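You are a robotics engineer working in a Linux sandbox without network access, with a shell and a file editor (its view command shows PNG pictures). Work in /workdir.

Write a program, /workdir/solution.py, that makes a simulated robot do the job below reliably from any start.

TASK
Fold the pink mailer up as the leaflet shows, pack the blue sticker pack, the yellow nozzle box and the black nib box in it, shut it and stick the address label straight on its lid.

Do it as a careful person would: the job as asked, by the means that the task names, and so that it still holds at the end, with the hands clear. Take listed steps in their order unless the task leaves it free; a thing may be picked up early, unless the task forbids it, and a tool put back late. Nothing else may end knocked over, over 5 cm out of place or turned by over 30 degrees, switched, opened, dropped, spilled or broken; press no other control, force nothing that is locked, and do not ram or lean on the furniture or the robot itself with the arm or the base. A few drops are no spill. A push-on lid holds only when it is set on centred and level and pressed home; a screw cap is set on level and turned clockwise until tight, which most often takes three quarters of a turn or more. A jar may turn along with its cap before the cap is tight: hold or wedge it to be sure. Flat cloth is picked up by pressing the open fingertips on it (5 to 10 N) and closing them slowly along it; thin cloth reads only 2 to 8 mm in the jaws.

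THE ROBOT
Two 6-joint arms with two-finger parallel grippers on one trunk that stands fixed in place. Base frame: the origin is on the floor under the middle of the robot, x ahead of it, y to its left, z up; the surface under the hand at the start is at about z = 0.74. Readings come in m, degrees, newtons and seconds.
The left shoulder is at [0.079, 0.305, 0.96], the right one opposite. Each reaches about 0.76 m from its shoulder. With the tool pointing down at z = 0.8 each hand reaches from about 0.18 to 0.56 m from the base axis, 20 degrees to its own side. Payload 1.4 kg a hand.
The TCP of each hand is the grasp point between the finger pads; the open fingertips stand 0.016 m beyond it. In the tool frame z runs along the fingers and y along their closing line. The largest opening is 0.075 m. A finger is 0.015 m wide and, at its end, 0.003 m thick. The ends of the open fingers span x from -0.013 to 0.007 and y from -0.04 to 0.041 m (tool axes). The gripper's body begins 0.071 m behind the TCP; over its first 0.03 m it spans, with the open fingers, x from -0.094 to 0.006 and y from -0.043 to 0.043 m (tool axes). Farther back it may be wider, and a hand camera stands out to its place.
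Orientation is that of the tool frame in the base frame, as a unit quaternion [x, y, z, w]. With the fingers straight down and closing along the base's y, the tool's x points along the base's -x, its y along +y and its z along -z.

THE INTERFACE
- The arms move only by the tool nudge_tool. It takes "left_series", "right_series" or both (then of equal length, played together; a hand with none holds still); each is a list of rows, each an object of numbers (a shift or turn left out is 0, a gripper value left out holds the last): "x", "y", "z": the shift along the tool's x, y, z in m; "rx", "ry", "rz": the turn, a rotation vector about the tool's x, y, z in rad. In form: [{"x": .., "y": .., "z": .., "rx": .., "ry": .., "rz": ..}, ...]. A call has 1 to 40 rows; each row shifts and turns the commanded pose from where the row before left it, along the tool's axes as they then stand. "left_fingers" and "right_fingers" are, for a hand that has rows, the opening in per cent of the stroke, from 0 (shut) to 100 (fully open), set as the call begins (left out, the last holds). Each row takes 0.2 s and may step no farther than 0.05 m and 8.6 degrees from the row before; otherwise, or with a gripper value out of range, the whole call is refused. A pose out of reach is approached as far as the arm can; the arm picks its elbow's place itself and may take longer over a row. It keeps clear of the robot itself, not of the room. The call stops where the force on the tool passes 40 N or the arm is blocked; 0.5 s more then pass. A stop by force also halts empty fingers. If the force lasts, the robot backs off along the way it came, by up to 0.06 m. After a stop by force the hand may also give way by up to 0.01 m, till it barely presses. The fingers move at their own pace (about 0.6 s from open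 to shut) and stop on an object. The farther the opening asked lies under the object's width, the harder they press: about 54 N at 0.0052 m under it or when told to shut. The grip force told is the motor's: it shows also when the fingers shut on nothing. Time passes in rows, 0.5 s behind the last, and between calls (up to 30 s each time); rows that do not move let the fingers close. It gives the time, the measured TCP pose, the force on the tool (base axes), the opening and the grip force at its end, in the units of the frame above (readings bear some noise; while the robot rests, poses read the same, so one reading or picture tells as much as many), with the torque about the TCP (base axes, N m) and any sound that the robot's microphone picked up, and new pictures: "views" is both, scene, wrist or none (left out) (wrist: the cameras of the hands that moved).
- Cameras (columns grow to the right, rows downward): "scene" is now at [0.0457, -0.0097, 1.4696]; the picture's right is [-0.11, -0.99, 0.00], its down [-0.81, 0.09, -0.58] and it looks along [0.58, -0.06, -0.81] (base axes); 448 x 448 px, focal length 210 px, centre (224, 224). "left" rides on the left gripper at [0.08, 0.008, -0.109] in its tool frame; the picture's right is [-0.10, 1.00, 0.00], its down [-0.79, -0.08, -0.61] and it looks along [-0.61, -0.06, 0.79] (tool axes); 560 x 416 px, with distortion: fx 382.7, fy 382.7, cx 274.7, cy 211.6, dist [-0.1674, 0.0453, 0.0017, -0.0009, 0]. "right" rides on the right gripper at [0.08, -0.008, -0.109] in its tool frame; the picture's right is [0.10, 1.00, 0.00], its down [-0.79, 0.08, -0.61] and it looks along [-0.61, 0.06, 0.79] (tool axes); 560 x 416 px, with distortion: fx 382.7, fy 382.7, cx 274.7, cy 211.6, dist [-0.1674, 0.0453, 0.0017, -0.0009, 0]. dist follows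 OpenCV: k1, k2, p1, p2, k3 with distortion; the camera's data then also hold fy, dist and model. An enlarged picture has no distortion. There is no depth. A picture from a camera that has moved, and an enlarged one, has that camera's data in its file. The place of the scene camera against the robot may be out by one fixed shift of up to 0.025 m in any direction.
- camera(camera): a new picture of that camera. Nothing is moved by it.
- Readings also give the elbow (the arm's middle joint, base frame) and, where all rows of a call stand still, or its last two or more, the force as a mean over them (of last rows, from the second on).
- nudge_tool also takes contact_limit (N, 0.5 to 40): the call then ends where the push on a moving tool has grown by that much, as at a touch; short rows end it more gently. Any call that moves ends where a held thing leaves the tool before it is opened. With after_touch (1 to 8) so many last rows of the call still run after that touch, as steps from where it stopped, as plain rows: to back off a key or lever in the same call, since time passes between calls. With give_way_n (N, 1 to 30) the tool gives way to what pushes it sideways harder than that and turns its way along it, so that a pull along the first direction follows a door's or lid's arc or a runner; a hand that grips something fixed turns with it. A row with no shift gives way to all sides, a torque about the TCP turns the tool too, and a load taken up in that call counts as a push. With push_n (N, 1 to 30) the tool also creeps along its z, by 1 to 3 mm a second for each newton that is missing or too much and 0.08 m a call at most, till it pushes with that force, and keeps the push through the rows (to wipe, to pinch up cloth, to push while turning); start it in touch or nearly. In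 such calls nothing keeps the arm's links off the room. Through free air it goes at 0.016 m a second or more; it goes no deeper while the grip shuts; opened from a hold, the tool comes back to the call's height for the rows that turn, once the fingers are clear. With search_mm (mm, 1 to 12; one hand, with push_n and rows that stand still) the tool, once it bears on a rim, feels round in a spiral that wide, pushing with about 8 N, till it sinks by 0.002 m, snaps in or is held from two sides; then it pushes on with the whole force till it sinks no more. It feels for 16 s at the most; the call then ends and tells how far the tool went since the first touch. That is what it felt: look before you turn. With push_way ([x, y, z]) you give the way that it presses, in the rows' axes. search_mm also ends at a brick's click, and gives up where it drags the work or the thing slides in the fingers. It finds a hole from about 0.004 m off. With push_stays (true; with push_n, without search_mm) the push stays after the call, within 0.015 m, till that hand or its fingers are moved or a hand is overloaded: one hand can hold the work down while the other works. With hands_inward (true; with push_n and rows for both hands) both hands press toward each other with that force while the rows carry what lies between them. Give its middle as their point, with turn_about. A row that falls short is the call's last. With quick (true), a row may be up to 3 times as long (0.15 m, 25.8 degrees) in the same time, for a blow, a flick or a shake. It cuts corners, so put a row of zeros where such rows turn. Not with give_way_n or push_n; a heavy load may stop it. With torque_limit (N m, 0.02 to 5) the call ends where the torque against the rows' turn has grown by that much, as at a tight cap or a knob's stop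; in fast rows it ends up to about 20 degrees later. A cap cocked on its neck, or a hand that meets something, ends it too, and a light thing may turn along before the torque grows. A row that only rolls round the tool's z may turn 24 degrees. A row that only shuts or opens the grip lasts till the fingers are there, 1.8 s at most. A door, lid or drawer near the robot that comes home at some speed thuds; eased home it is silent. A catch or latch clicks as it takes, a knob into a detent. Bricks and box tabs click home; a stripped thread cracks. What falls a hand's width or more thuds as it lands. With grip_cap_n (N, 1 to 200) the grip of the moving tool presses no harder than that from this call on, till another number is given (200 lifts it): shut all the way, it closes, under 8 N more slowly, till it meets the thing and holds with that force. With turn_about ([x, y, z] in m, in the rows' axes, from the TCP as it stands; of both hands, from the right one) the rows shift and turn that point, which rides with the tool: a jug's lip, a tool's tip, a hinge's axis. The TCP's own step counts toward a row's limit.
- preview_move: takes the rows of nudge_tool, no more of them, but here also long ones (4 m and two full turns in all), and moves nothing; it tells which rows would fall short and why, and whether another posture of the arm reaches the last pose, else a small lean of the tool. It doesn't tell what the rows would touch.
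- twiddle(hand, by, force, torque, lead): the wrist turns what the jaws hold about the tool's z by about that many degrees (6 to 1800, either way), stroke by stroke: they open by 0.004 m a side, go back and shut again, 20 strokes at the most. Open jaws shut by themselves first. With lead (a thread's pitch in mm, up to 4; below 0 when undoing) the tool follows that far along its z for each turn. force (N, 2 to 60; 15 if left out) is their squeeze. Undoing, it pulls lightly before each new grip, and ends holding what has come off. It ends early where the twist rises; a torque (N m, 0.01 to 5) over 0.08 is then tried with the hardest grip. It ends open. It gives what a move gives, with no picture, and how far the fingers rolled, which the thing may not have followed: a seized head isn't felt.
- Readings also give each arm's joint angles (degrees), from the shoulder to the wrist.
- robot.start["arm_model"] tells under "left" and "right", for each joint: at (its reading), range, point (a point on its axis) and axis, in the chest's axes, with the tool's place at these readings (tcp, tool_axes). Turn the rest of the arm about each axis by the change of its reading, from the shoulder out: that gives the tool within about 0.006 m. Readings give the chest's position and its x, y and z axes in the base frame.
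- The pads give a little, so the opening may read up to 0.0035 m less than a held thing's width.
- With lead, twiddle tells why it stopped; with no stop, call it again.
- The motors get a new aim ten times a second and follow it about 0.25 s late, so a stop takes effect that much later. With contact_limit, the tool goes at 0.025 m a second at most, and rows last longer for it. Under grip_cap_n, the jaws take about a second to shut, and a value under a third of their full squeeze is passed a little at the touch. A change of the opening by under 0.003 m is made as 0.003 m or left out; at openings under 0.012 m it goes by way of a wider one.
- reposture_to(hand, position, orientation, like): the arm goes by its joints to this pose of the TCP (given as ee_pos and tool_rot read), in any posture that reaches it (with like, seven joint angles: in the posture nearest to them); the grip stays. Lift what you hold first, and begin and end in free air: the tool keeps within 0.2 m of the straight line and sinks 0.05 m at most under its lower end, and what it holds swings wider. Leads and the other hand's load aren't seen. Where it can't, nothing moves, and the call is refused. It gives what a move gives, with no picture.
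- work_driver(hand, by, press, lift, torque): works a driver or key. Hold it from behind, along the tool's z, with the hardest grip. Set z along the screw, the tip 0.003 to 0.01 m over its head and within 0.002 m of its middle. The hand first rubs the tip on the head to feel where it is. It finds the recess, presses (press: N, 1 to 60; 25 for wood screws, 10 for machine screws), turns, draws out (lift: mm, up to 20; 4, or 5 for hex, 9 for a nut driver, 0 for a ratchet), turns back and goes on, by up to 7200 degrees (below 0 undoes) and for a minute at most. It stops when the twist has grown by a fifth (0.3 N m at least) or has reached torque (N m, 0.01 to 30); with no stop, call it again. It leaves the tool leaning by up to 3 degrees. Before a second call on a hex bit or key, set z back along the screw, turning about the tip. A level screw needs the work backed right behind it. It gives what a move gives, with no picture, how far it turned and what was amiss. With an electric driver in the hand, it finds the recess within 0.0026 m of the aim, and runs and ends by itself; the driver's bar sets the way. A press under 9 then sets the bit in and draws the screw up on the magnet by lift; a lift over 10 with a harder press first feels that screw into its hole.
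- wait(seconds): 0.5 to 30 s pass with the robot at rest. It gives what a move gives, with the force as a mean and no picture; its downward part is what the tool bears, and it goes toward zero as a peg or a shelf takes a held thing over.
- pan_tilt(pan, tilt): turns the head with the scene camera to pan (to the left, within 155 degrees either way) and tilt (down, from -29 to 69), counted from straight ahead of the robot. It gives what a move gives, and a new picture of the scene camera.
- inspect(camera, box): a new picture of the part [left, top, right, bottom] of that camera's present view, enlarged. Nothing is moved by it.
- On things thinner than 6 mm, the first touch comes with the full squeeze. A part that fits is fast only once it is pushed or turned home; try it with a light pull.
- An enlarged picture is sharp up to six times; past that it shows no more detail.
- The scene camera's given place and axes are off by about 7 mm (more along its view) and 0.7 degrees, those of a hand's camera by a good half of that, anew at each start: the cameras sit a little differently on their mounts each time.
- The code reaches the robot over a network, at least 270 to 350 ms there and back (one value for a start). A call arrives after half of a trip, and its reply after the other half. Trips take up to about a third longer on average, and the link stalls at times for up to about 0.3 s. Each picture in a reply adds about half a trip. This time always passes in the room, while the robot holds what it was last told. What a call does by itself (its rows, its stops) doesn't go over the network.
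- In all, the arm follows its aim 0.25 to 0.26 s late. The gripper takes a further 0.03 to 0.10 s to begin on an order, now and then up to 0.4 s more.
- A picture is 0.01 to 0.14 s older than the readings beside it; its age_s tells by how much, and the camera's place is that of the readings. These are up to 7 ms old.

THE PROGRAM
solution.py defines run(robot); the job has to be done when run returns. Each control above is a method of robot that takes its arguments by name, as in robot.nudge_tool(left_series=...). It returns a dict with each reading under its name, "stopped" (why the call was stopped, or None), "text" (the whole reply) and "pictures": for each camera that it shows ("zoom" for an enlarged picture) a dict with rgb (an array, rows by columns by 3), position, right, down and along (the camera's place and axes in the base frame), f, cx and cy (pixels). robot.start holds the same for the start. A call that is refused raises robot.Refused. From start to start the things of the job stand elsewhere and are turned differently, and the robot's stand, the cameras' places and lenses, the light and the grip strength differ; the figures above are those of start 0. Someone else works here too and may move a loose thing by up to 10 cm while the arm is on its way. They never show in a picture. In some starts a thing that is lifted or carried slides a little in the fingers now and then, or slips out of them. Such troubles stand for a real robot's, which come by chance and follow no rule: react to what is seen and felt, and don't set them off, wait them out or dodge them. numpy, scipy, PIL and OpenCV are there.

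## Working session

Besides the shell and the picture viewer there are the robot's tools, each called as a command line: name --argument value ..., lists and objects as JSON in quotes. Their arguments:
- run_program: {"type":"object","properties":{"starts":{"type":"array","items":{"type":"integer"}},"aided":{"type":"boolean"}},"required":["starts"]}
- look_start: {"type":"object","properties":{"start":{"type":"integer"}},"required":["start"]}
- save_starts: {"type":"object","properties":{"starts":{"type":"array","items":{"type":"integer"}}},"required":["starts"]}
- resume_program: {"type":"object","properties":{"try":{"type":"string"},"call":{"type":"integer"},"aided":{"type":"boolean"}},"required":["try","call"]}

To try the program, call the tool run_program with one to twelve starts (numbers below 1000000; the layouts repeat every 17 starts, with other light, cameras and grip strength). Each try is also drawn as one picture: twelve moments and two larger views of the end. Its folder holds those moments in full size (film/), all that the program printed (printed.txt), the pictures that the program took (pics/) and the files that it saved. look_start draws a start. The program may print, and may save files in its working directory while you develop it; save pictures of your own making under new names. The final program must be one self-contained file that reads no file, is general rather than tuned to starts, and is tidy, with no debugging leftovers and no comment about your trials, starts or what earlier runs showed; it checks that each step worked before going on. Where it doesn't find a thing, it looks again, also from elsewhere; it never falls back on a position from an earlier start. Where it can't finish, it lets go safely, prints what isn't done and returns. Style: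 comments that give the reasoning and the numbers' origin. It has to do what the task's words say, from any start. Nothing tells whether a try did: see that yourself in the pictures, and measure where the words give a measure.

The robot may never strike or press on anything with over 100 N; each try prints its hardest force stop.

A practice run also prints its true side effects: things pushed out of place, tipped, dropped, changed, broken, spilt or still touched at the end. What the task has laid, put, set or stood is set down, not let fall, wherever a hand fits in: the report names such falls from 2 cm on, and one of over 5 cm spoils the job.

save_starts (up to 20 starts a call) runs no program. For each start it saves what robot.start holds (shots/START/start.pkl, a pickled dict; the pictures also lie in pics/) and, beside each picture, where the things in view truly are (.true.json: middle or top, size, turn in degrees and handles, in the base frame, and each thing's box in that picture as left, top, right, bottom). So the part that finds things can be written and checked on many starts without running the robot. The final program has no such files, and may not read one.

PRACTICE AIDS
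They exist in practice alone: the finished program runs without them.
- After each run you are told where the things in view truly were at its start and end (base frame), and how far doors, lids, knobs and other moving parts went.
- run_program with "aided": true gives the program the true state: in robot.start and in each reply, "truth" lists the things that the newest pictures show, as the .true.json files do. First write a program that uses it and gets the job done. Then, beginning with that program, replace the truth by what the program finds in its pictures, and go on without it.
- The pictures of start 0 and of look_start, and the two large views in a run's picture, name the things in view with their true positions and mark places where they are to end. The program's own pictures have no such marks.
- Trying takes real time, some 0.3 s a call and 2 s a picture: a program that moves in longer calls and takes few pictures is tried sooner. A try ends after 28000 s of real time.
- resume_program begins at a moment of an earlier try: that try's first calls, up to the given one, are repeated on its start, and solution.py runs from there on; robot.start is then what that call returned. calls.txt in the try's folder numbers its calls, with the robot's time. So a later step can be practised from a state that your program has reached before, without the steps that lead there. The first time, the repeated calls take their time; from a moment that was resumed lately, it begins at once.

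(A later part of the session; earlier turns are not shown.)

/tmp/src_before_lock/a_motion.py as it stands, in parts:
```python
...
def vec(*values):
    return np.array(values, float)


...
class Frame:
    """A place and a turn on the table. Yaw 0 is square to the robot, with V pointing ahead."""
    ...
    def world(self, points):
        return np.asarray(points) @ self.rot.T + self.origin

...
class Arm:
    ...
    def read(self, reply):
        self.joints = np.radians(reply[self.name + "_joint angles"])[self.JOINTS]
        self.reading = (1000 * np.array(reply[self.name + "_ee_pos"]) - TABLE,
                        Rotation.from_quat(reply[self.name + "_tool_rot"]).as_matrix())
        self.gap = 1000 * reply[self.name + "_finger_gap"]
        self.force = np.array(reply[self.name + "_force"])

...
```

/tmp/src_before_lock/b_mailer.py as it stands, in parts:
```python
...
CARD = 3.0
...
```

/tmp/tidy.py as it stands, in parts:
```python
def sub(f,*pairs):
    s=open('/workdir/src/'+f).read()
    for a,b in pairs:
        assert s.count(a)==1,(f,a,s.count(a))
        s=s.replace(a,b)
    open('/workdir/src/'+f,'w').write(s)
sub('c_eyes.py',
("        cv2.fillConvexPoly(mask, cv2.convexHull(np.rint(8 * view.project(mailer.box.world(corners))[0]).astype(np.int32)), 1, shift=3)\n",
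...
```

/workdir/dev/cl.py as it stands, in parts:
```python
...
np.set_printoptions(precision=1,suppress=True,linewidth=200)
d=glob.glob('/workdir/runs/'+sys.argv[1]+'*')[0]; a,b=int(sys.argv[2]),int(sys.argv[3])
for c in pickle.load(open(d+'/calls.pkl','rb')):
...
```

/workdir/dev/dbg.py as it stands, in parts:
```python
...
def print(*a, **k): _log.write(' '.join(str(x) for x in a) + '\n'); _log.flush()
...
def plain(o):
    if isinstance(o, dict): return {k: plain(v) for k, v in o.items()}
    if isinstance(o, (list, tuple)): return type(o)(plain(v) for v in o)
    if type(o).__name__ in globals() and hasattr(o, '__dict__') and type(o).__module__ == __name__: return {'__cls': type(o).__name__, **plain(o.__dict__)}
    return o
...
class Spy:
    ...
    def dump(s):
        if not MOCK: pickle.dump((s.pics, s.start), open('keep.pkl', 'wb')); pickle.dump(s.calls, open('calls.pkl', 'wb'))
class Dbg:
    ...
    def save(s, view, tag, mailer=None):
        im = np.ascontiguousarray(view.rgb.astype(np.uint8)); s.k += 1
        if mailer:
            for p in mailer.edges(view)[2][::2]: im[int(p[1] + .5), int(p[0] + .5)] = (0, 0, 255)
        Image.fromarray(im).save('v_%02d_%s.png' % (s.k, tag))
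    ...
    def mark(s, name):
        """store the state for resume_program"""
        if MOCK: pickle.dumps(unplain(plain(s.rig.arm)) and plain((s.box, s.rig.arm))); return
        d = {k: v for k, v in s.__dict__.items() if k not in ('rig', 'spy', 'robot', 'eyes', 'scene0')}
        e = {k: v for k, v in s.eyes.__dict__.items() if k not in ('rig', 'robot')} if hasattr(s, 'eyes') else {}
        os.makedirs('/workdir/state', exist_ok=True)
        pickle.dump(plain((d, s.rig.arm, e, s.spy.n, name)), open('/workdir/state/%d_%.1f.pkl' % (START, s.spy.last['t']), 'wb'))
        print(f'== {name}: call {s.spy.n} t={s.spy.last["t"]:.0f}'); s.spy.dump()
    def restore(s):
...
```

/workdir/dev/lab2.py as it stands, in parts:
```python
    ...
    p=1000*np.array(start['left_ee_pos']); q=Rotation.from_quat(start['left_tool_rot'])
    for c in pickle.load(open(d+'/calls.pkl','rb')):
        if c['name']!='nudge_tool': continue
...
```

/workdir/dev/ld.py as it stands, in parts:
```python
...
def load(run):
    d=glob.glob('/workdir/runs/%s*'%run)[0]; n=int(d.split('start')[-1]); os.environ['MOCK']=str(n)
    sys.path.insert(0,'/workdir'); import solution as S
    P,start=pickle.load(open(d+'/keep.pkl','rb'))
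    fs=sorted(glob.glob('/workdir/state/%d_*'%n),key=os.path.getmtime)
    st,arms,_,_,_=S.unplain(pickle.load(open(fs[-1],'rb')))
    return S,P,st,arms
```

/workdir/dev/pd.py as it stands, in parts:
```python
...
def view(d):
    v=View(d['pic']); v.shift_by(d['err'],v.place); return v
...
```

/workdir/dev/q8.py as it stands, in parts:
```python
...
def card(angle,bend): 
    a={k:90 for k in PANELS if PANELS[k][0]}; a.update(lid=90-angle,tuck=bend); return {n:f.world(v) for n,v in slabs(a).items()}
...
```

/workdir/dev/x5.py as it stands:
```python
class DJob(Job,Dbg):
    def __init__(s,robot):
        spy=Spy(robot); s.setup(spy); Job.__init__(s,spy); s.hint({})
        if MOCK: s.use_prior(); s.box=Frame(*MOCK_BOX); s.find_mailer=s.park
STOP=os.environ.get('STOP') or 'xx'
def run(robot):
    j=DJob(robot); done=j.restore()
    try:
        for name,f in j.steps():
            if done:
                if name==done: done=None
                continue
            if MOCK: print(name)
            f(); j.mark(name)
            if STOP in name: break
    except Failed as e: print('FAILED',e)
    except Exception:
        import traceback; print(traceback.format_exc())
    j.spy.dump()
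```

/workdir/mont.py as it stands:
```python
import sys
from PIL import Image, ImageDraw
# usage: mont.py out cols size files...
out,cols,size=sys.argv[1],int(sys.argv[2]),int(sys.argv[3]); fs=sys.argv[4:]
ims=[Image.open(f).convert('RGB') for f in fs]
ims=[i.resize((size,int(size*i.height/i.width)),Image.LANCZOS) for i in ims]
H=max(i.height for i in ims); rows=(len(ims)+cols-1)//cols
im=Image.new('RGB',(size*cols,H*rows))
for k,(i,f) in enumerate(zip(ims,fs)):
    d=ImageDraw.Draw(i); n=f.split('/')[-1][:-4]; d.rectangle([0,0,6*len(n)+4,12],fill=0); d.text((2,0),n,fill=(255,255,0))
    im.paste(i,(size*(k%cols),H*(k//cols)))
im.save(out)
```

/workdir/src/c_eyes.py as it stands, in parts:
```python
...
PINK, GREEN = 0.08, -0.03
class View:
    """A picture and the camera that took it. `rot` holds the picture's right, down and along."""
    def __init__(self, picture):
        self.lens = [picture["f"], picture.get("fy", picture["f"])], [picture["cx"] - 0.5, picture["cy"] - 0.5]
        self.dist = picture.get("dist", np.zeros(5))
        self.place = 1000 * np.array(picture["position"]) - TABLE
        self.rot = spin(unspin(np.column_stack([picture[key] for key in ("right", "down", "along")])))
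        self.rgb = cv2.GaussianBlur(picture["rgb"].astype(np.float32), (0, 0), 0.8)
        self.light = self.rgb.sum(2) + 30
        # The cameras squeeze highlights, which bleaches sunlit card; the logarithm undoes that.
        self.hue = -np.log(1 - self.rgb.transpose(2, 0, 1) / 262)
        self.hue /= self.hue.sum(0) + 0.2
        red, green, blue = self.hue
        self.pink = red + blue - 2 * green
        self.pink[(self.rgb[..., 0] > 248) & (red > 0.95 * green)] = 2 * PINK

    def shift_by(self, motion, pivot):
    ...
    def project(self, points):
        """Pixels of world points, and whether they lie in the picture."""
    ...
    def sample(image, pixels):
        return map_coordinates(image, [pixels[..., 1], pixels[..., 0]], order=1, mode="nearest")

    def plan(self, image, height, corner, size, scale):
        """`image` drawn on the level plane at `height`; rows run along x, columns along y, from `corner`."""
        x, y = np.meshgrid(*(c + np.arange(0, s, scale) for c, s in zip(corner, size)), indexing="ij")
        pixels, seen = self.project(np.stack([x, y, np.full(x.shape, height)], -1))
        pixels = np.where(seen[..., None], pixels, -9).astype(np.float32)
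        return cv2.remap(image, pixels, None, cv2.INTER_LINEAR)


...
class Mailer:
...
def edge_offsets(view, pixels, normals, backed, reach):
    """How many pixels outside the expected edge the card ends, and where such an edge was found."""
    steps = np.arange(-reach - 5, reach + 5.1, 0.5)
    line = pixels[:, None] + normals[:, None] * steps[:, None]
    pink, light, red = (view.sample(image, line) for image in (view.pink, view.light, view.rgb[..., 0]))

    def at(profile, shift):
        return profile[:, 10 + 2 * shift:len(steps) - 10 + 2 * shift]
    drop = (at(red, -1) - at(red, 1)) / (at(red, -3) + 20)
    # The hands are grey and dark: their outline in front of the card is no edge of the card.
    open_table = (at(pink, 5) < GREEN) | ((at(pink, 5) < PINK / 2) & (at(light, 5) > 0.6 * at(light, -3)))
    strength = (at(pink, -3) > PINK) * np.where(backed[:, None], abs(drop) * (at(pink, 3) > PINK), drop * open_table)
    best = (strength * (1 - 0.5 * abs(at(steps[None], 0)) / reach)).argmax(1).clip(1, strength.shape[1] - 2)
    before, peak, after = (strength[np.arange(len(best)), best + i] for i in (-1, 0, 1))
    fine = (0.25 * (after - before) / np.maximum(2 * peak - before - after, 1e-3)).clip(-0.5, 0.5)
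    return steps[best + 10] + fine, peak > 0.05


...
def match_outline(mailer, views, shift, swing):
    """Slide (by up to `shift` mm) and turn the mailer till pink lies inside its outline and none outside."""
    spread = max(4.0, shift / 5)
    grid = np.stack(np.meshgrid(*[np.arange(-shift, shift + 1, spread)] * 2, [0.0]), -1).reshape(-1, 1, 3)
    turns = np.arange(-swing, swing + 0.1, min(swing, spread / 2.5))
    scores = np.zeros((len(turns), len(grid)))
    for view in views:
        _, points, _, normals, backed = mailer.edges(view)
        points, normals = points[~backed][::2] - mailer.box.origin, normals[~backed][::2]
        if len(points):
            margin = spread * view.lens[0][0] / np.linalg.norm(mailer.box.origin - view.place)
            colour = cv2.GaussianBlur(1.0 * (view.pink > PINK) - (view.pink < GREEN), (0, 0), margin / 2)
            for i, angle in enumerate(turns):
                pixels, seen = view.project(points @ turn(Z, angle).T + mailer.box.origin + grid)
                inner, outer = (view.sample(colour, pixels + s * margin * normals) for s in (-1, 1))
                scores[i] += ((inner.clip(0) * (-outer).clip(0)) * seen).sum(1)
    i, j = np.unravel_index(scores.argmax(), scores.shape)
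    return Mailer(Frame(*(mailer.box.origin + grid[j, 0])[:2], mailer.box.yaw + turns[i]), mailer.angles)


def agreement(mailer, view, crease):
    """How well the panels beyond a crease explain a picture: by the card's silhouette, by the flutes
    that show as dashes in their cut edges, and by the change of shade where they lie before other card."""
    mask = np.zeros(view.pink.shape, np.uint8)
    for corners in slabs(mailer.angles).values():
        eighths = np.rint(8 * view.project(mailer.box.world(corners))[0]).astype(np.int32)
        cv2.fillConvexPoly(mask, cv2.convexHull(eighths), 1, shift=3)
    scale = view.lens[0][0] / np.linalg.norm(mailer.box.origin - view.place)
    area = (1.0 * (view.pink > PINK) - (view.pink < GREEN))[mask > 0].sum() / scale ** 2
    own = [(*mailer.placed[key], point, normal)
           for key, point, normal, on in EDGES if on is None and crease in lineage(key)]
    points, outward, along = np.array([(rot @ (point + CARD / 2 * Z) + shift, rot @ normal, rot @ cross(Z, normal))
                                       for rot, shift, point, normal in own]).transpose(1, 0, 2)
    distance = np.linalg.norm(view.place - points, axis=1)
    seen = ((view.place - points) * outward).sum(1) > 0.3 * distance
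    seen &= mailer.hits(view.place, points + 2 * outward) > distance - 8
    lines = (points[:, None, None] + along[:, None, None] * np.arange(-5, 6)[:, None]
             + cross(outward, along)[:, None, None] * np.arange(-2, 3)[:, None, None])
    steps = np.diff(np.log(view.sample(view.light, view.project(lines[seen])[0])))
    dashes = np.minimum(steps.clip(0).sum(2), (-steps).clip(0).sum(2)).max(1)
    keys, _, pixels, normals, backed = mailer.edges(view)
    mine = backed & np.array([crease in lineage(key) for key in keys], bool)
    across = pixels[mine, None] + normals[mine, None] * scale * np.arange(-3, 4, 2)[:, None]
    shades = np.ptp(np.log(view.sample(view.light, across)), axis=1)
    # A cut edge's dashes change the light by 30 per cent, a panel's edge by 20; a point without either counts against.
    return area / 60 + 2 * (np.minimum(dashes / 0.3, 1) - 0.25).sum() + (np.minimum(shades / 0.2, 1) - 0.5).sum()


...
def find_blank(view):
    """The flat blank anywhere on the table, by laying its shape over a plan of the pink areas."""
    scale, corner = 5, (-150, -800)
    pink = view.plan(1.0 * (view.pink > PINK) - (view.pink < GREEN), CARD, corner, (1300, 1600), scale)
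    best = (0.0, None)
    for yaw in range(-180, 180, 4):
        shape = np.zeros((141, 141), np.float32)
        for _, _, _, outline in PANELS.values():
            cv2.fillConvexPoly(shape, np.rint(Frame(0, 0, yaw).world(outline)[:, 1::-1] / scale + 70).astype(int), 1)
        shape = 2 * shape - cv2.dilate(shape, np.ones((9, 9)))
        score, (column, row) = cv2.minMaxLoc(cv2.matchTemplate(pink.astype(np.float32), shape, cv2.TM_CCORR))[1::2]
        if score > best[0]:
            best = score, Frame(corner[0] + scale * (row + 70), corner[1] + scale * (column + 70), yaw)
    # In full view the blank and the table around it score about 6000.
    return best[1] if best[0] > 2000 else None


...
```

```bash
cd /workdir && grep -n "==\|!!\|FAIL" runs/070_start209/log.txt | cut -c1-170; sed -n '/== raise the right/,$p' runs/070_start209/log.txt | cut -c1-170
```

```text
9:== find the things: call 20 t=25
17:== lay the blank out: call 36 t=70
33:== fold the front wall: call 57 t=136
40:== fold the left front ear: call 66 t=161
47:== fold the right front ear: call 75 t=187
60:== fold the left back ear: call 92 t=230
73:== fold the right back ear: call 109 t=273
85:== raise the left side: call 126 t=319
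97:== raise the right side: call 143 t=365
113:  !! 167 heard: click, click
127:  !! 182 stopped in row 5 (right hand): the held thing left the tool; the commanded pose is now the measured one
131:  !! 187 heard: click, click
137:== lock the side walls: call 198 t=477
148:  !! 215 right short: row 1 (row 1: the arm can't take that pose from this posture; short by 0.0 m and 3.0 degrees)
192:  !! 283 stopped in row 7 (right hand): the force on the tool passed its limit at 61 N 
208:  !! 307 right short: row 12 (row 12: the arm would meet the robot's body; short by 0.01 m and 0.0 degrees)
210:  !! 308 right short: row 1 (row 1: the arm would meet the robot's body; short by 0.006 m and 1.0 degrees)
215:  !! 316 stopped in row 20 (right hand): the force on the tool passed its limit at 48 N 
216:  !! 317 stopped in row 10 (right hand): the force on the tool passed its limit at 48 N 
223:  !! 329 stopped in row 20 (right hand): the force on the tool passed its limit at 46 N 
224:  !! 330 stopped in row 10 (right hand): the force on the tool passed its limit at 44 N 
226:  !! 331 right short: row 8 (row 8: the arm would meet the robot's body; short by 0.008 m and 0.0 degrees)
228:  !! 332 right short: row 1 (row 1: the arm would meet the robot's body; short by 0.006 m and 1.0 degrees)
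233:  !! 342 stopped in row 20 (right hand): the force on the tool passed its limit at 51 N 
235:  !! 344 right short: row 7 (row 7: the arm would meet the robot's body; short by 0.006 m and 0.0 degrees)
237:  !! 345 right short: row 1 (row 1: the arm would meet the robot's body; short by 0.004 m and 1.0 degrees)
242:  !! 355 stopped in row 20 (right hand): the force on the tool passed its limit at 48 N 
243:  !! 356 stopped in row 10 (right hand): the force on the tool passed its limit at 46 N 
245:  !! 357 right short: row 7 (row 7: the arm would meet the robot's body; short by 0.007 m and 0.0 degrees)
247:  !! 358 right short: row 1 (row 1: the arm would meet the robot's body; short by 0.005 m and 1.0 degrees)
251:FAILED the black nib box is not packed
== raise the right side: call 143 t=365
[146]earheld r(99,102,39.1)F(1,-1,1)g2 Rbe=90
[147]swung r(99,75,54.5)F(-1,0,7)g2 
[149]earheld l(-101,74,54.6)F(-0,-1,2)g2 Lbe=90
[152]swung l(-100,51,55.0)F(-5,-4,4)g2 
[154]earheld r(100,54,53.4)F(-0,-1,1)g2 
[157]swung r(100,30,43.7)F(-1,-3,8)g2 Rbe=88 bW=86
[158]held r(101,26,41.6)F(-0,1,8)g2  |-0,1 y-1 t0
[159]ready l(-229,24,66.3)F(-0,-0,3)g44 r(101,27,41.7)F(-2,3,7)g2  |-0,1 y-1 t0
[160]up l(-103,22,109.8)F(-3,-2,1)g44 r(101,26,41.7)F(-1,1,7)g2 Lo=83 |-0,1 y-1 t0
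[161]75 l(-73,20,82.2)F(-1,-0,5)g44 r(101,26,41.7)F(-1,2,8)g2 Lbe=92 Li=41 Lo=90 Lt=42 |1,1 y-1 t0
[162]120 l(-82,22,57.6)F(0,-1,4)g44 r(101,26,41.7)F(-2,1,8)g2 Lfe=89 Li=61 Lo=88 Lt=76 |1,1 y-1 t0
[163]14 l(-106,23,42.6)F(-2,-1,3)g30 r(101,26,41.6)F(-1,2,7)g2 Li=70 |1,1 y-1 t0
[164]0 l(-104,26,32.6)F(-1,0,4)g25 r(102,26,41.6)F(-0,0,8)g2 Lbe=91 Li=87 |1,1 y-1 t0
[165]squeezed l(-104,27,33.5)F(-9,-4,8)g9 r(102,26,41.3)F(-0,1,8)g2 Li=111 Lo=90 Lt=69 |3,2 y-1 t0
[166]twisted l(-104,28,32.7)F(-2,-2,2)g13 r(103,26,41.3)F(-0,2,8)g2  |4,3 y-1 t0
  !! 167 heard: click, click
[167]palm l(-97,-41,77.7)F(2,-1,23)g13 r(103,26,41.2)F(0,2,7)g2 Li=99 Lt=81 |4,2 y-1 t0
[168]home l(-99,-41,76.5)F(4,-2,20)g13 r(103,26,41.2)F(-1,1,8)g2 Li=89 Lt=90 |4,2 y-1 t0
[171]letgo l(-99,-38,80.0)F(3,-1,9)g9 r(102,30,43.7)F(-0,0,-0)g40  |3,3 y-1 t0
[172]ready r(232,21,66.5)F(0,1,2)g44 l(-99,-38,79.9)F(1,-2,9)g9 fW=88 |3,3 y-1 t0
[173]up r(103,21,106.7)F(2,1,0)g44 l(-99,-38,79.9)F(3,-1,9)g9 Ri=27 Ro=78 Rt=17 |3,3 y-1 t0
[174]75 r(72,17,78.3)F(2,-0,-0)g44 l(-99,-38,80.0)F(2,-2,10)g9 Rbe=91 Ri=49 Ro=90 Rt=40 |3,3 y-1 t0
[175]120 r(82,18,52.8)F(-1,1,1)g44 l(-99,-38,80.0)F(2,-0,9)g9 Rfe=89 Ri=54 Ro=88 Rt=84 |3,3 y-1 t0
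[176]14 r(108,21,39.4)F(-1,1,-2)g31 l(-99,-38,80.0)F(1,-2,9)g9 Ri=56 Rt=90 |3,3 y-1 t0
[177]0 r(106,24,31.7)F(-1,1,0)g26 l(-99,-38,80.0)F(2,-2,10)g9 Ri=62 Ro=89 Rt=98 |3,4 y-1 t0
[178]squeezed r(106,29,33.1)F(6,-2,9)g9 l(-101,-38,79.7)F(1,-1,11)g9 Ri=111 Rt=69 |0,7 y1 t0
[179]twisted r(106,26,29.3)F(0,-2,1)g14 l(-101,-38,80.0)F(1,-0,10)g9  |0,7 y-0 t0
[180]palm r(97,-42,77.2)F(-1,-4,26)g14 l(-101,-37,79.9)F(1,-0,10)g9  |0,7 y-0 t0
[181]harder r(98,-43,75.7)F(-2,-3,28)g14 l(-101,-37,79.9)F(1,-0,10)g9  |0,7 y-0 t0
  !! 182 stopped in row 5 (right hand): the held thing left the tool; the commanded pose is now the measured one
[182]letoff r(98,31,26.6)F(0,-4,12)g14 l(-101,31,25.5)F(-0,0,2)g9 Ri=109 |0,9 y1 t0
[185]squeezed r(105,24,25.6)F(9,-2,8)g9 l(-99,-37,79.2)F(-3,-3,16)g9 Ri=108 Rt=73 |0,9 y1 t0
[186]twisted r(107,20,23.2)F(1,-1,0)g13 l(-98,-37,79.3)F(-2,-1,13)g9 Ri=106 Rt=74 |0,9 y1 t0
  !! 187 heard: click, click
[187]palm r(98,-47,73.8)F(-1,-6,30)g13 l(-98,-37,79.1)F(-1,-1,14)g9 Ri=86 Rt=94 |0,9 y1 t0
[188]home r(102,-48,73.4)F(-6,-7,30)g12 l(-98,-37,79.1)F(-2,-2,14)g9  |0,9 y1 t0
[192]rolled l(-97,29,119.4)F(-0,-0,-2)g36 r(105,11,103.6)F(0,-1,-3)g36  |10,9 y2 t0
[198]look 
    seen [419.  -9.] y2.2 moved [9. 9.] share 0.58
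== lock the side walls: call 198 t=477
    [198] blue [389. -94.] -88 s0.00 
    [200] blue [ 561. -520.] 66 s0.98 err [ 1.2 -0.2] 0.3
[203]ontop r(515,118,24.4)F(-2,-6,12)g36 
[204]drawn r(496,81,25.7)F(3,6,3)g36 
[207]look 
    seen [419.  -9.] y2.2 moved [0. 0.] share 0.57
    [207] blue [389. -94.] -88 s0.00 
    [209] blue [ 525. -504.] 66 s0.98 err [ 1.3 -0.4] 0.3
    [212] blue [ 521. -504.] 66 s0.94 err [4.9 1.3] 0.3
[214]held r(504,69,25.9)F(0,-1,15)g0 
  !! 215 right short: row 1 (row 1: the arm can't take that pose from this posture; short by 0.0 m and 3.0 degrees)
[220]look 
    seen [419.  -9.] y2.2 moved [0. 0.] share 0.56
    [220] blue [389. -94.] -88 s0.00 
    [222] blue [ 540. -509.] 66 s0.98 err [ 1.2 -0.3] 0.3
    [225] blue [ 538. -506.] 67 s0.95 err [ 4.3 -2.3] -0.7
[227]held r(514,93,15.1)F(4,5,3)g52 
[228]over r(-50,-14,112.7)F(2,-3,-0)g52 bW=89 fW=89
[229]down r(-53,-13,14.5)F(3,-4,8)g51 
[233]look 
    seen [419.  -9.] y2.2 moved [ 0. -0.] share 0.54
    [233] blue [419.  40.] 2 s0.73 err [-0.  -5.3] 1.1
    [233] yell [389. -94.] -88 s0.00 
    [235] yell [ 640. -555.] 66 s0.87 err [-0.1  0.7] 0.3
[237]ontop r(553,196,25.4)F(-2,-7,9)g37 
[238]drawn r(509,102,25.7)F(2,5,4)g37 
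[241]look 
    seen [419.  -9.] y2.2 moved [0. 0.] share 0.55
    [241] yell [389. -94.] -88 s0.00 
    [243] yell [ 548. -516.] 66 s0.82 err [-0.3 -0.4] 0.3
[246]ontop r(508,107,24.6)F(-2,-4,10)g37 
[247]drawn r(498,77,25.4)F(3,5,2)g37 
[250]look 
    seen [419.  -9.] y2.2 moved [-0. -0.] share 0.54
    [250] yell [389. -94.] -88 s0.00 
    [252] yell [ 522. -506.] 66 s0.86 err [-0.1 -1. ] 0.3
    [255] yell [ 518. -505.] 67 s0.93 err [4.9 0. ] -0.7
[257]held r(506,66,25.3)F(-1,-3,15)g0 
[261]look 
    seen [419.  -9.] y2.2 moved [-0. -0.] share 0.57
    [261] yell [389. -94.] -88 s0.00 
    [263] yell [ 535. -510.] 66 s0.80 err [ 0.1 -0.3] -0.7
    [266] yell [ 531. -510.] 65 s0.91 err [3.8 1.4] 0.3
[268]held r(518,86,15.3)F(-2,-4,2)g47 
[269]over r(5,-14,107.4)F(4,-5,-1)g47 
[270]down r(6,-11,10.5)F(1,-1,7)g47 
[274]look 
    seen [419.  -9.] y2.2 moved [-0.  0.] share 0.55
    [274] yell [421. -16.] 2 s0.95 err [1.3 0.9] 0.1
    [274] blac [411.  62.] 2 s0.31 err [535.9  38.8] 51.1
    [276] blac [ 468. -471.] 53 s0.83 err [2.1 0.2] 0.3
    [279] blac [ 457. -482.] 55 s0.48 err [ 4.8 15.5] -1.7
[281]held r(487,11,13.1)F(-0,1,0)g39 
[282]over r(63,-11,112.5)F(4,-3,0)g38 Rt=92 |-53,3 y2 t0
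  !! 283 stopped in row 7 (right hand): the force on the tool passed its limit at 61 N 
[283]down r(64,-10,81.2)F(-0,-2,6)g39  |-59,3 y1 t0
[293]look 
    seen [420.  52.] y3.5 moved [-61.   4.] share 0.58
    [293] blac [410. 105.] -9 s0.26 err [188.9  32.3] 2.8
    [295] blac [ 438. -518.] 151 s0.06 
    [296] blac [ 556. -585.] 1 s0.05 
    [297] blac [ 512. -566.] 0 s0.05 
    [299] blac [ 583. -610.] 165 s0.06 
    [299] blac [ 538. -603.] 146 s0.02 
    [299] blac [ 590. -476.] 5 s0.00 
    [301] blac [ 459. -428.] 85 s0.01 
    [301] blac [ 597. -451.] 5 s0.00 
    [301] blac [ 430. -462.] 27 s0.00 
    [303] blac [364. 245.] 123 s0.46 err [-138.4 -305.2] 51.3
[306]ontop r(-216,5,66.6)F(4,3,24)g36 
  !! 307 right short: row 12 (row 12: the arm would meet the robot's body; short by 0.01 m and 0.0 degrees)
[307]drawn r(-178,-91,64.4)F(4,-1,1)g36 
  !! 308 right short: row 1 (row 1: the arm would meet the robot's body; short by 0.006 m and 1.0 degrees)
[312]look 
    seen [420.  52.] y3.5 moved [-0. -0.] share 0.61
    [312] blac [410. 111.] 9 s0.27 err [195.7 -28.6] -15.2
    [314] blac [362. 244.] 103 s0.49 err [ -22.9 -333.2] 71.3
  !! 316 stopped in row 20 (right hand): the force on the tool passed its limit at 48 N 
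  !! 317 stopped in row 10 (right hand): the force on the tool passed its limit at 48 N 
[317]ontop r(-172,-48,84.1)F(1,-3,9)g36 
[318]drawn r(-179,-137,72.3)F(-9,8,7)g36 
[325]look 
    seen [420.  52.] y3.4 moved [0. 0.] share 0.61
    [325] blac [410. 105.] -3 s0.27 err [191.3  12.5] -3.2
    [327] blac [362. 244.] 103 s0.49 err [ -23.4 -333.1] 71.3
  !! 329 stopped in row 20 (right hand): the force on the tool passed its limit at 46 N 
  !! 330 stopped in row 10 (right hand): the force on the tool passed its limit at 44 N 
[330]ontop r(-173,-49,82.9)F(1,-3,11)g36 
  !! 331 right short: row 8 (row 8: the arm would meet the robot's body; short by 0.008 m and 0.0 degrees)
[331]drawn r(-182,-89,64.4)F(-4,4,1)g36 
  !! 332 right short: row 1 (row 1: the arm would meet the robot's body; short by 0.006 m and 1.0 degrees)
[338]look 
    seen [420.  52.] y3.4 moved [-0.  0.] share 0.61
    [338] blac [410. 105.] -3 s0.27 err [191.3  12.4] -3.2
    [340] blac [362. 244.] 103 s0.49 err [ -23.4 -333.1] 71.3
  !! 342 stopped in row 20 (right hand): the force on the tool passed its limit at 51 N 
[343]ontop r(-159,-47,39.3)F(13,-10,36)g34 
  !! 344 right short: row 7 (row 7: the arm would meet the robot's body; short by 0.006 m and 0.0 degrees)
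[344]drawn r(-168,-49,57.1)F(6,8,12)g35 
  !! 345 right short: row 1 (row 1: the arm would meet the robot's body; short by 0.004 m and 1.0 degrees)
[351]look 
    seen [420.  52.] y3.5 moved [-0. -0.] share 0.61
    [351] blac [410. 105.] -3 s0.27 err [191.3  12.4] -3.2
    [353] blac [361. 244.] 103 s0.49 err [ -22.6 -334.3] 71.3
  !! 355 stopped in row 20 (right hand): the force on the tool passed its limit at 48 N 
  !! 356 stopped in row 10 (right hand): the force on the tool passed its limit at 46 N 
[356]ontop r(-171,-48,84.2)F(1,-4,10)g35 
  !! 357 right short: row 7 (row 7: the arm would meet the robot's body; short by 0.007 m and 0.0 degrees)
[357]drawn r(-180,-86,62.6)F(4,-1,-0)g36 
  !! 358 right short: row 1 (row 1: the arm would meet the robot's body; short by 0.005 m and 1.0 degrees)
[364]look 
    seen [420.  52.] y3.5 moved [-0.  0.] share 0.61
    [364] blac [410. 111.] 9 s0.28 err [195.7 -28.7] -15.2
FAILED the black nib box is not packed
```

```bash
cd /workdir && ls runs/070_start201 runs/070_start201/pics | head -70; python3 mont.py /tmp/m.png 3 448 runs/070_start201/v_0[5-7]_look.png
```

```text
runs/070_start201:
calls.pkl
calls.txt
film
film.png
keep.pkl
log.txt
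pics
printed.txt
solution.py
v_01_look.png
v_02_look.png
v_03_look.png
v_04_look.png
v_05_look.png
v_06_look.png
v_07_look.png
v_08_look.png

runs/070_start201/pics:
000_left.json
000_left.png
000_right.json
000_right.png
000_scene.json
000_scene.png
003_scene.json
003_scene.png
004_left.json
004_left.png
004_right.json
004_right.png
005_left.json
005_left.png
005_right.json
005_right.png
007_left.json
007_left.png
007_right.json
007_right.png
008_left.json
008_left.png
008_right.json
008_right.png
010_left.json
010_left.png
010_right.json
010_right.png
011_left.json
011_left.png
011_right.json
011_right.png
014_scene.json
014_scene.png
015_zoom.json
015_zoom.png
017_zoom.json
017_zoom.png
018_zoom.json
018_zoom.png
019_zoom.json
019_zoom.png
020_zoom.json
020_zoom.png
021_zoom.json
021_zoom.png
022_zoom.json
022_zoom.png
023_zoom.json
023_zoom.png
```

View /tmp/m.png

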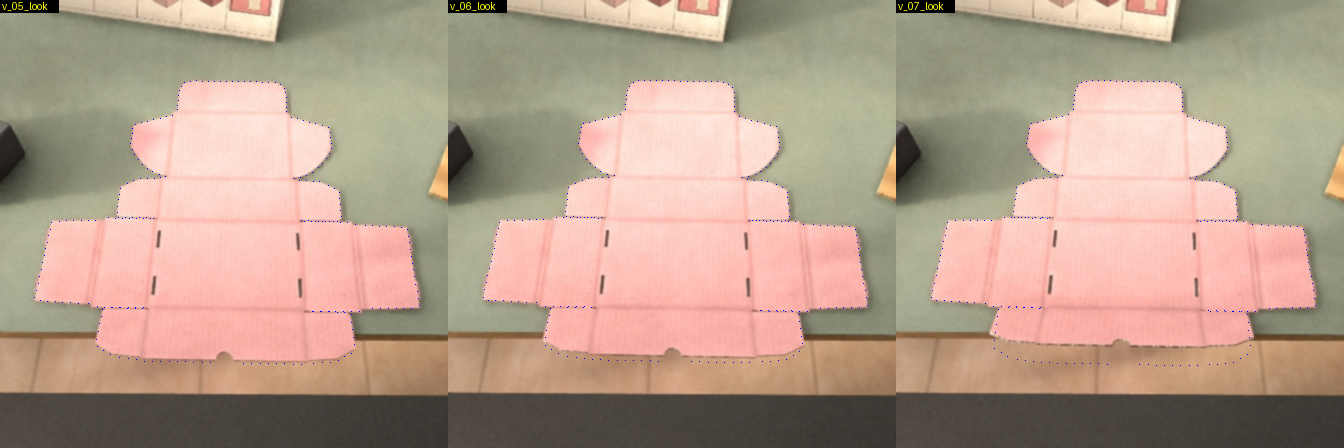

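```bash
cd /workdir && cat > dev/lib.py <<'E'
import glob,os,sys,pickle
os.environ.setdefault('MOCK','0')
src=''.join(open(f).read() for f in sorted(glob.glob('/workdir/src/[a-c]_*.py')))+open('/workdir/dev/dbg.py').read()+''.join(open(f).read() for f in sorted(glob.glob('/workdir/src/[d-w]_*.py')))
exec(src)
E
cat > dev/col2.py <<'E'
exec(open('/workdir/dev/lib.py').read())
import json
ims=[]
for n in range(17):
    st=pickle.load(open(f'shots/{n}/start.pkl','rb'))
    v=View(st['pictures']['scene']); 
    T=json.load(open(glob.glob(f'shots/{n}/pics/*scene.true.json')[0])); T=T if isinstance(T,list) else T['things']
    t=[t for t in T if t['name']=='pink mailer'][0]
    box=Frame(*(vec(*t['centre'])*1000)[:2],t['yaw']+90)
    pts=box.world([(u,vv,3) for u in range(-80,81,10) for vv in range(-110,300,10)])
    px,ok=v.project(pts); r,g,b=[v.sample(h,px[ok]) for h in v.hue]; p=v.sample(v.pink,px[ok]); m=p>PINK
    q=lambda a:np.percentile(a,[2,50,98]).round(2)
    fl=np.array([(x,y,0) for x in (150,158) for y in range(-200,201,10)]); pf,ok=v.project(fl); R,G,B=[v.sample(h,pf[ok]) for h in v.hue]
    np.set_printoptions(precision=2)
    print(n,'card g-b',q((g-b)[m]),'pink',q(p[m]),'| floor g-b',q(G-B),'pink',q(v.sample(v.pink,pf[ok])))
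    ims.append(cv2.resize(st['pictures']['scene']['rgb'][200:,:],None,fx=.7,fy=.7))
ims.append(ims[0]*0)
Image.fromarray(np.vstack([np.hstack(ims[i:i+6]) for i in (0,6,12)])).save('/tmp/m.png')
E
python3 dev/col2.py
```

```text
0 card g-b [0.01 0.02 0.03] pink [0.16 0.21 0.29] | floor g-b [0.01 0.02 0.02] pink [-0.01 -0.01 -0.  ]
1 card g-b [-0.02 -0.02 -0.  ] pink [0.12 0.21 0.22] | floor g-b [-0.01 -0.    0.  ] pink [0.   0.01 0.02]
2 card g-b [-0.02 -0.01 -0.  ] pink [0.09 0.2  0.22] | floor g-b [-0.01 -0.    0.  ] pink [0.01 0.01 0.02]
3 card g-b [-0.01  0.01  0.02] pink [0.1  0.21 0.27] | floor g-b [0.   0.01 0.01] pink [0.01 0.01 0.02]
4 card g-b [-0.01 -0.01  0.01] pink [0.09 0.23 0.26] | floor g-b [0.   0.01 0.01] pink [0.01 0.01 0.02]
5 card g-b [0.01 0.01 0.02] pink [0.16 0.16 0.17] | floor g-b [0.01 0.02 0.03] pink [-0.    0.01  0.02]
6 card g-b [0.01 0.01 0.02] pink [0.1  0.16 0.16] | floor g-b [0.   0.   0.01] pink [0.01 0.02 0.03]
7 card g-b [-0.01 -0.   -0.  ] pink [0.23 0.27 0.28] | floor g-b [0.   0.01 0.01] pink [0.01 0.02 0.02]
8 card g-b [-0.06 -0.05 -0.02] pink [0.09 0.25 0.26] | floor g-b [-0.02 -0.01  0.01] pink [0.01 0.02 0.03]
9 card g-b [0.02 0.02 0.02] pink [0.16 0.16 0.36] | floor g-b [0.03 0.03 0.04] pink [0.01 0.02 0.03]
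10 card g-b [-0.02 -0.01 -0.  ] pink [0.09 0.21 0.22] | floor g-b [-0.01 -0.01 -0.  ] pink [-0.    0.01  0.01]
11 card g-b [-0.    0.    0.02] pink [0.09 0.22 0.25] | floor g-b [0.   0.01 0.02] pink [-0.01  0.    0.02]
12 card g-b [-0.02 -0.01 -0.01] pink [0.2  0.27 0.29] | floor g-b [-0.01 -0.    0.01] pink [0.01 0.01 0.02]
13 card g-b [-0.    0.    0.01] pink [0.09 0.24 0.26] | floor g-b [0.01 0.02 0.02] pink [-0.    0.01  0.01]
14 card g-b [0.02 0.02 0.03] pink [0.22 0.27 0.3 ] | floor g-b [0.03 0.04 0.06] pink [-0.01 -0.    0.01]
15 card g-b [0.01 0.03 0.03] pink [0.18 0.24 0.25] | floor g-b [0.01 0.02 0.02] pink [-0.    0.    0.01]
16 card g-b [-0.02 -0.01 -0.01] pink [0.23 0.28 0.3 ] | floor g-b [-0.    0.    0.01] pink [-0.    0.    0.01]
```

View /tmp/m.png

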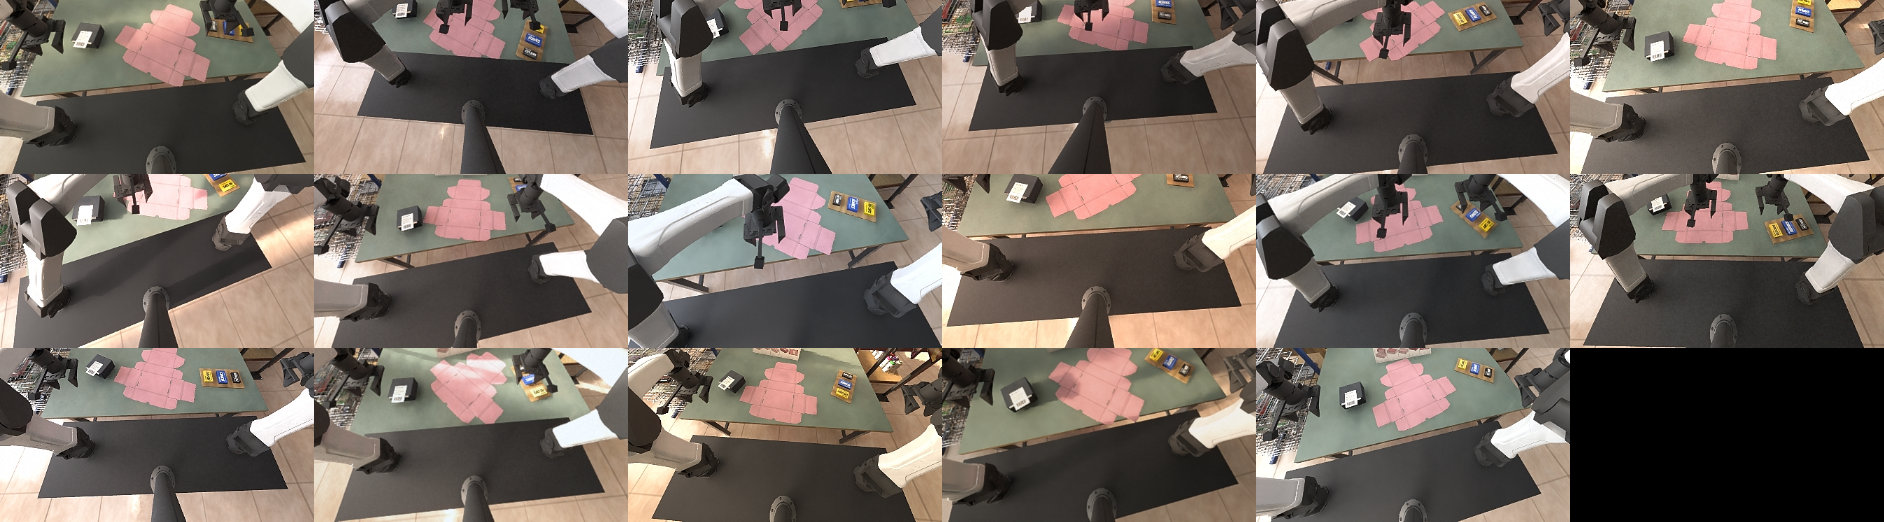

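```bash
cd /workdir && cat > dev/col2.py <<'E'
exec(open('/workdir/dev/lib.py').read())
np.set_printoptions(precision=2)
q=lambda a:np.percentile(a,[2,50,98]).round(2)
for n in range(17):
    st=pickle.load(open(f'shots/{n}/start.pkl','rb'))
    v=View(st['pictures']['scene']); r,g,b=v.hue
    m=np.zeros(r.shape,bool); m[435:,:]=1; m&=v.light>330
    if m.sum()>50: print(n,'floor g-b',q((g-b)[m]),'pink',q(v.pink[m]),'r-g',q((r-g)[m]))
pics,start=pickle.load(open('runs/070_start201/keep.pkl','rb'))
z=[p for p in pics if p['key']=='zoom'][-2]; v=View(z['pic']); r,g,b=v.hue; H=r.shape[0]
for name,(y0,y1,x0,x1) in dict(floor=(.82,.86,.2,.8),card=(.71,.75,.3,.7),lid=(.28,.36,.42,.62),table=(.2,.4,.05,.2)).items():
    s=np.s_[int(y0*H):int(y1*H),int(x0*H):int(x1*H)]
    print(name,'g-b',q((g-b)[s]),'pink',q(v.pink[s]),'r-g',q((r-g)[s]),v.rgb[s].mean((0,1)))
E
python3 dev/col2.py
```

```text
0 floor g-b [0.03 0.07 0.08] pink [-0.02  0.    0.02] r-g [0.01 0.07 0.1 ]
1 floor g-b [0.04 0.05 0.05] pink [0.02 0.04 0.06] r-g [0.07 0.09 0.11]
2 floor g-b [0.05 0.05 0.06] pink [0.03 0.05 0.07] r-g [0.08 0.1  0.13]
3 floor g-b [0.05 0.06 0.06] pink [0.03 0.04 0.05] r-g [0.08 0.1  0.11]
4 floor g-b [0.04 0.05 0.06] pink [0.02 0.04 0.07] r-g [0.06 0.1  0.13]
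5 floor g-b [0.02 0.07 0.16] pink [-0.01  0.05  0.16] r-g [-0.    0.08  0.22]
6 floor g-b [0.   0.06 0.12] pink [0.01 0.05 0.16] r-g [0.02 0.11 0.23]
7 floor g-b [0.05 0.06 0.07] pink [0.03 0.06 0.16] r-g [0.08 0.12 0.14]
8 floor g-b [-0.03  0.01  0.03] pink [-0.    0.01  0.03] r-g [-0.02  0.01  0.06]
9 floor g-b [0.08 0.09 0.12] pink [0.11 0.16 0.21] r-g [0.17 0.24 0.35]
10 floor g-b [0.03 0.05 0.06] pink [0.01 0.02 0.05] r-g [0.05 0.07 0.1 ]
11 floor g-b [0.03 0.06 0.07] pink [0.   0.03 0.07] r-g [0.03 0.09 0.14]
12 floor g-b [0.04 0.05 0.07] pink [0.03 0.08 0.16] r-g [0.08 0.13 0.22]
13 floor g-b [0.01 0.07 0.08] pink [-0.07  0.04  0.06] r-g [-0.04  0.11  0.13]
14 floor g-b [0.05 0.09 0.1 ] pink [-0.01  0.03  0.16] r-g [0.04 0.12 0.28]
15 floor g-b [0.04 0.07 0.07] pink [0.   0.02 0.03] r-g [0.05 0.08 0.1 ]
16 floor g-b [0.   0.06 0.06] pink [-0.    0.03  0.16] r-g [0.   0.09 0.1 ]
floor g-b [0.08 0.08 0.1 ] pink [0.05 0.07 0.11] r-g [0.14 0.16 0.19] [195.9  153.56 120.88]
card g-b [0.01 0.02 0.02] pink [0.16 0.16 0.34] r-g [0.3  0.37 0.4 ] [249.6  173.94 166.11]
lid g-b [0.03 0.04 0.04] pink [0.16 0.16 0.16] r-g [0.19 0.22 0.25] [253.89 222.19 210.5 ]
table g-b [0.05 0.07 0.09] pink [-0.1  -0.08 -0.05] r-g [-0.01 -0.01  0.  ] [133.38 135.27 113.15]
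```

```bash
cd /workdir && cat > dev/replay.py <<'E'
# replay.py RUN [lastcall]: runs the dev build's vision on a recorded run (replies are the recorded ones)
import sys,os,pickle,glob,shutil,time
d=glob.glob('/workdir/runs/'+sys.argv[1]+'*')[0]; last=int(sys.argv[2]) if len(sys.argv)>2 else 1e9
w='/tmp/replay_'+os.path.basename(d); shutil.rmtree(w,ignore_errors=True); os.makedirs(w); os.chdir(w)
pics,start=pickle.load(open(d+'/keep.pkl','rb')); calls=pickle.load(open(d+'/calls.pkl','rb'))
class End(BaseException): pass
class R:
    class Refused(Exception): pass
    def __init__(s): s.start=start; s.i=0
    def __getattr__(s,name):
        def f(**k):
            if s.i>=len(calls) or calls[s.i]['n']>last: raise End('end')
            c=calls[s.i]
            if c['name']!=name: raise End(f'diverged at {c["n"]}: {name} for {c["name"]}')
            s.i+=1; return dict(c['r'],pictures={p['key']:p['pic'] for p in pics if p['n']==c['n']})
        return f
src=''.join(open(f).read() for f in sorted(glob.glob('/workdir/src/[a-c]_*.py'))+['/workdir/dev/dbg.py']+sorted(glob.glob('/workdir/src/[d-w]_*.py'))+['/workdir/dev/x5.py'])
src=src.replace("'/workdir/state","'/tmp/state").replace('s.spy.dump()','pass').replace('j.spy.dump()','pass')
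G={'__name__':'sol'}; exec(src,G)
try: G['run'](R())
except End as e: print(e)
print(w+'/log.txt')
E
python3 - <<'E'
exec(open('/tmp/tidy.py').read().split("sub('c_eyes.py'")[0])
sub('c_eyes.py',
("""        self.pink[(self.rgb[..., 0] > 248) & (red > 0.95 * green)] = 2 * PINK
""","""        bleached = (self.rgb[..., 0] > 248) & (red > 0.95 * green)
        self.pink[bleached] = 2 * PINK
        # Floor and board can be as red as the card, but they are orange: the card is about as blue as it is green.
        orange = (green - blue > 0.01 + 0.25 * (red - green)) & (red - green > 0.04) & (self.light > 250) & ~bleached
        # 1 on the card, -1 on what lies behind it, 0 on what may hide it.
        self.card = np.where(orange | (self.pink < GREEN), -1, self.pink > PINK).astype(np.float32)
"""),
("""    pink, light, red = (view.sample(image, line) for image in (view.pink, view.light, view.rgb[..., 0]))
""","""    card, pink, light, red = (view.sample(im, line) for im in (view.card, view.pink, view.light, view.rgb[..., 0]))
"""),
("""    open_table = (at(pink, 5) < GREEN) | ((at(pink, 5) < PINK / 2) & (at(light, 5) > 0.6 * at(light, -3)))
    strength = (at(pink, -3) > PINK) * np.where(backed[:, None], abs(drop) * (at(pink, 3) > PINK), drop * open_table)
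""","""    open_table = (at(card, 5) < -0.5) | ((at(pink, 5) < PINK / 2) & (at(light, 5) > 0.6 * at(light, -3)))
    strength = (at(card, -3) > 0.5) * np.where(backed[:, None], abs(drop) * (at(card, 3) > 0.5), drop * open_table)
"""),
("cv2.GaussianBlur(1.0 * (view.pink > PINK) - (view.pink < GREEN), (0, 0), margin / 2)","cv2.GaussianBlur(view.card, (0, 0), margin / 2)"),
("(1.0 * (view.pink > PINK) - (view.pink < GREEN))[mask > 0].sum()","view.card[mask > 0].sum()"),
("""    pink = view.plan(1.0 * (view.pink > PINK) - (view.pink < GREEN), CARD, corner, (1300, 1600), scale)
""","""    card = view.plan(view.card, CARD, corner, (1300, 1600), scale)
"""),
("cv2.matchTemplate(pink.astype(np.float32), shape, cv2.TM_CCORR)","cv2.matchTemplate(card, shape, cv2.TM_CCORR)"))
E
(python3 dev/replay.py 070_start201 & python3 dev/replay.py 070_start209 200; wait); grep -v "^\[" /tmp/replay_070_start201/log.txt | cut -c1-150; grep "cal\|seen\|gauge" /tmp/replay_070_start209/log.txt; grep "cal\|seen\|gauge" runs/070_start209/log.txt | head -16
```

```text
diverged at 21: inspect for nudge_tool
/tmp/replay_070_start201/log.txt
end
/tmp/replay_070_start209/log.txt
cal [1.3 0.3 1.9 4.3 2.2 0.8 0.8 2.1 1.4 3.8 0.7 0.6] 
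  [-0.2 -0.7  0.8 -0.8 -0.4  1.2] [0.3 0.5 0.8] [ 2.9  3.9 -1.4] 
  [ 0.   0.2 -0.4  1.4  1.9  3.6] [-0.1  0.1 -0.7] [-6.4 -5.3 -0.7]
gauge [ 2.1 -0.9  0. ] -0.3 scene [-4.1 -1.3 -8.1] [-0.2 -0.4  0.1]
    [14] blue [ 548. -402.] 63 s0.98 err [ 1.3 -0.7] -0.3
    [16] yell [ 472. -363.] 63 s0.95 err [ 1.1 -2. ] -0.3
    [18] blac [ 622. -441.] 63 s0.78 err [ 1.6 -1.9] -0.3
    [20] addr [485. 392.] 53 s0.38 err [-15.8   9.7] -80.3
cal [1.5 0.3 1.7 2.7 1.1 1.8 1.  2.1 2.2 3.3 1.1 0.9] 
gauge [ 3.  -4.3  0. ] 0.3 scene [-7.4 16.3 -2.1] [-1.1 -0.7 -0.3]
== find the things: call 20 t=25
    seen [371. -79.] y-4.0 moved [-3.  5.] share 0.89
    seen [369. -80.] y-2.7 moved [-2.  3.] share 0.89
== lay the blank out: call 36 t=70
    seen [366. -80.] y-2.5 moved [ 0. -3.] share 0.90 front:10
    seen [366. -82.] y-2.1 moved [2. 0.] share 0.80 front:82
== fold the front wall: call 57 t=136
    seen [369. -83.] y-2.4 moved [1. 3.] share 0.82 front earL:95
== fold the left front ear: call 66 t=161
    seen [372. -82.] y-2.6 moved [-1.  3.] share 0.80 front earR:95
== fold the right front ear: call 75 t=187
    seen [372. -81.] y-2.7 moved [-1.  0.] share 0.81 back earL:98
== fold the left back ear: call 92 t=230
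    seen [373. -82.] y-2.6 moved [0. 0.] share 0.80 back earR:92
== fold the right back ear: call 109 t=273
    seen [373. -82.] y-2.6 moved [-0.  0.] share 0.73 outerL:43 innerL:16
== raise the left side: call 126 t=319
    seen [373. -82.] y-2.5 moved [0. 0.] share 0.77 outerR:34 innerR:26
== raise the right side: call 143 t=365
    seen [419.  -9.] y2.2 moved [9. 9.] share 0.57
== lock the side walls: call 198 t=477
cal [1.4 0.3 1.7 2.7 1.1 1.8 1.  2.1 2.1 3.3 1.1 0.9] 
gauge [ 3.  -4.3  0. ] 0.3 scene [-7.4 16.3 -2.1] [-1.1 -0.7 -0.3]
== find the things: call 20 t=25
    seen [371. -79.] y-4.0 moved [-3.  5.] share 0.89
    seen [369. -80.] y-2.7 moved [-2.  3.] share 0.89
== lay the blank out: call 36 t=70
    seen [366. -80.] y-2.5 moved [ 0. -3.] share 0.90 front:10
    seen [366. -82.] y-2.1 moved [2. 0.] share 0.80 front:81
== fold the front wall: call 57 t=136
    seen [369. -83.] y-2.4 moved [1. 3.] share 0.83 front earL:95
== fold the left front ear: call 66 t=161
    seen [372. -82.] y-2.6 moved [-1.  3.] share 0.80 front earR:95
== fold the right front ear: call 75 t=187
    seen [372. -81.] y-2.7 moved [-1.  0.] share 0.81 back earL:99
== fold the left back ear: call 92 t=230
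    seen [373. -82.] y-2.6 moved [0. 0.] share 0.80 back earR:91
```

```bash
cd /workdir && python3 mont.py /tmp/m.png 4 448 runs/070_start201/pics/02[12]_zoom.png runs/070_start201/pics/014_scene.png runs/070_start201/pics/020_zoom.png; ls runs/070_start209/pics | tail -90 | grep png | tr '\n' ' '
```

```text
262_zoom.png 263_zoom.png 266_right.png 275_zoom.png 276_zoom.png 277_zoom.png 283_zoom.png 284_zoom.png 285_zoom.png 293_zoom.png 294_zoom.png 295_zoom.png 298_right.png 304_zoom.png 305_zoom.png 306_zoom.png 309_right.png 318_zoom.png 319_zoom.png 320_zoom.png 323_right.png 336_zoom.png 337_zoom.png 338_zoom.png 339_zoom.png 340_zoom.png 341_zoom.png 342_zoom.png 343_right.png 345_left.png 348_zoom.png 349_zoom.png 358_zoom.png 359_zoom.png 360_zoom.png 372_zoom.png 373_zoom.png 374_zoom.png 385_zoom.png 386_zoom.png 387_zoom.png 399_zoom.png 400_zoom.png 401_zoom.png 413_zoom.png 
```

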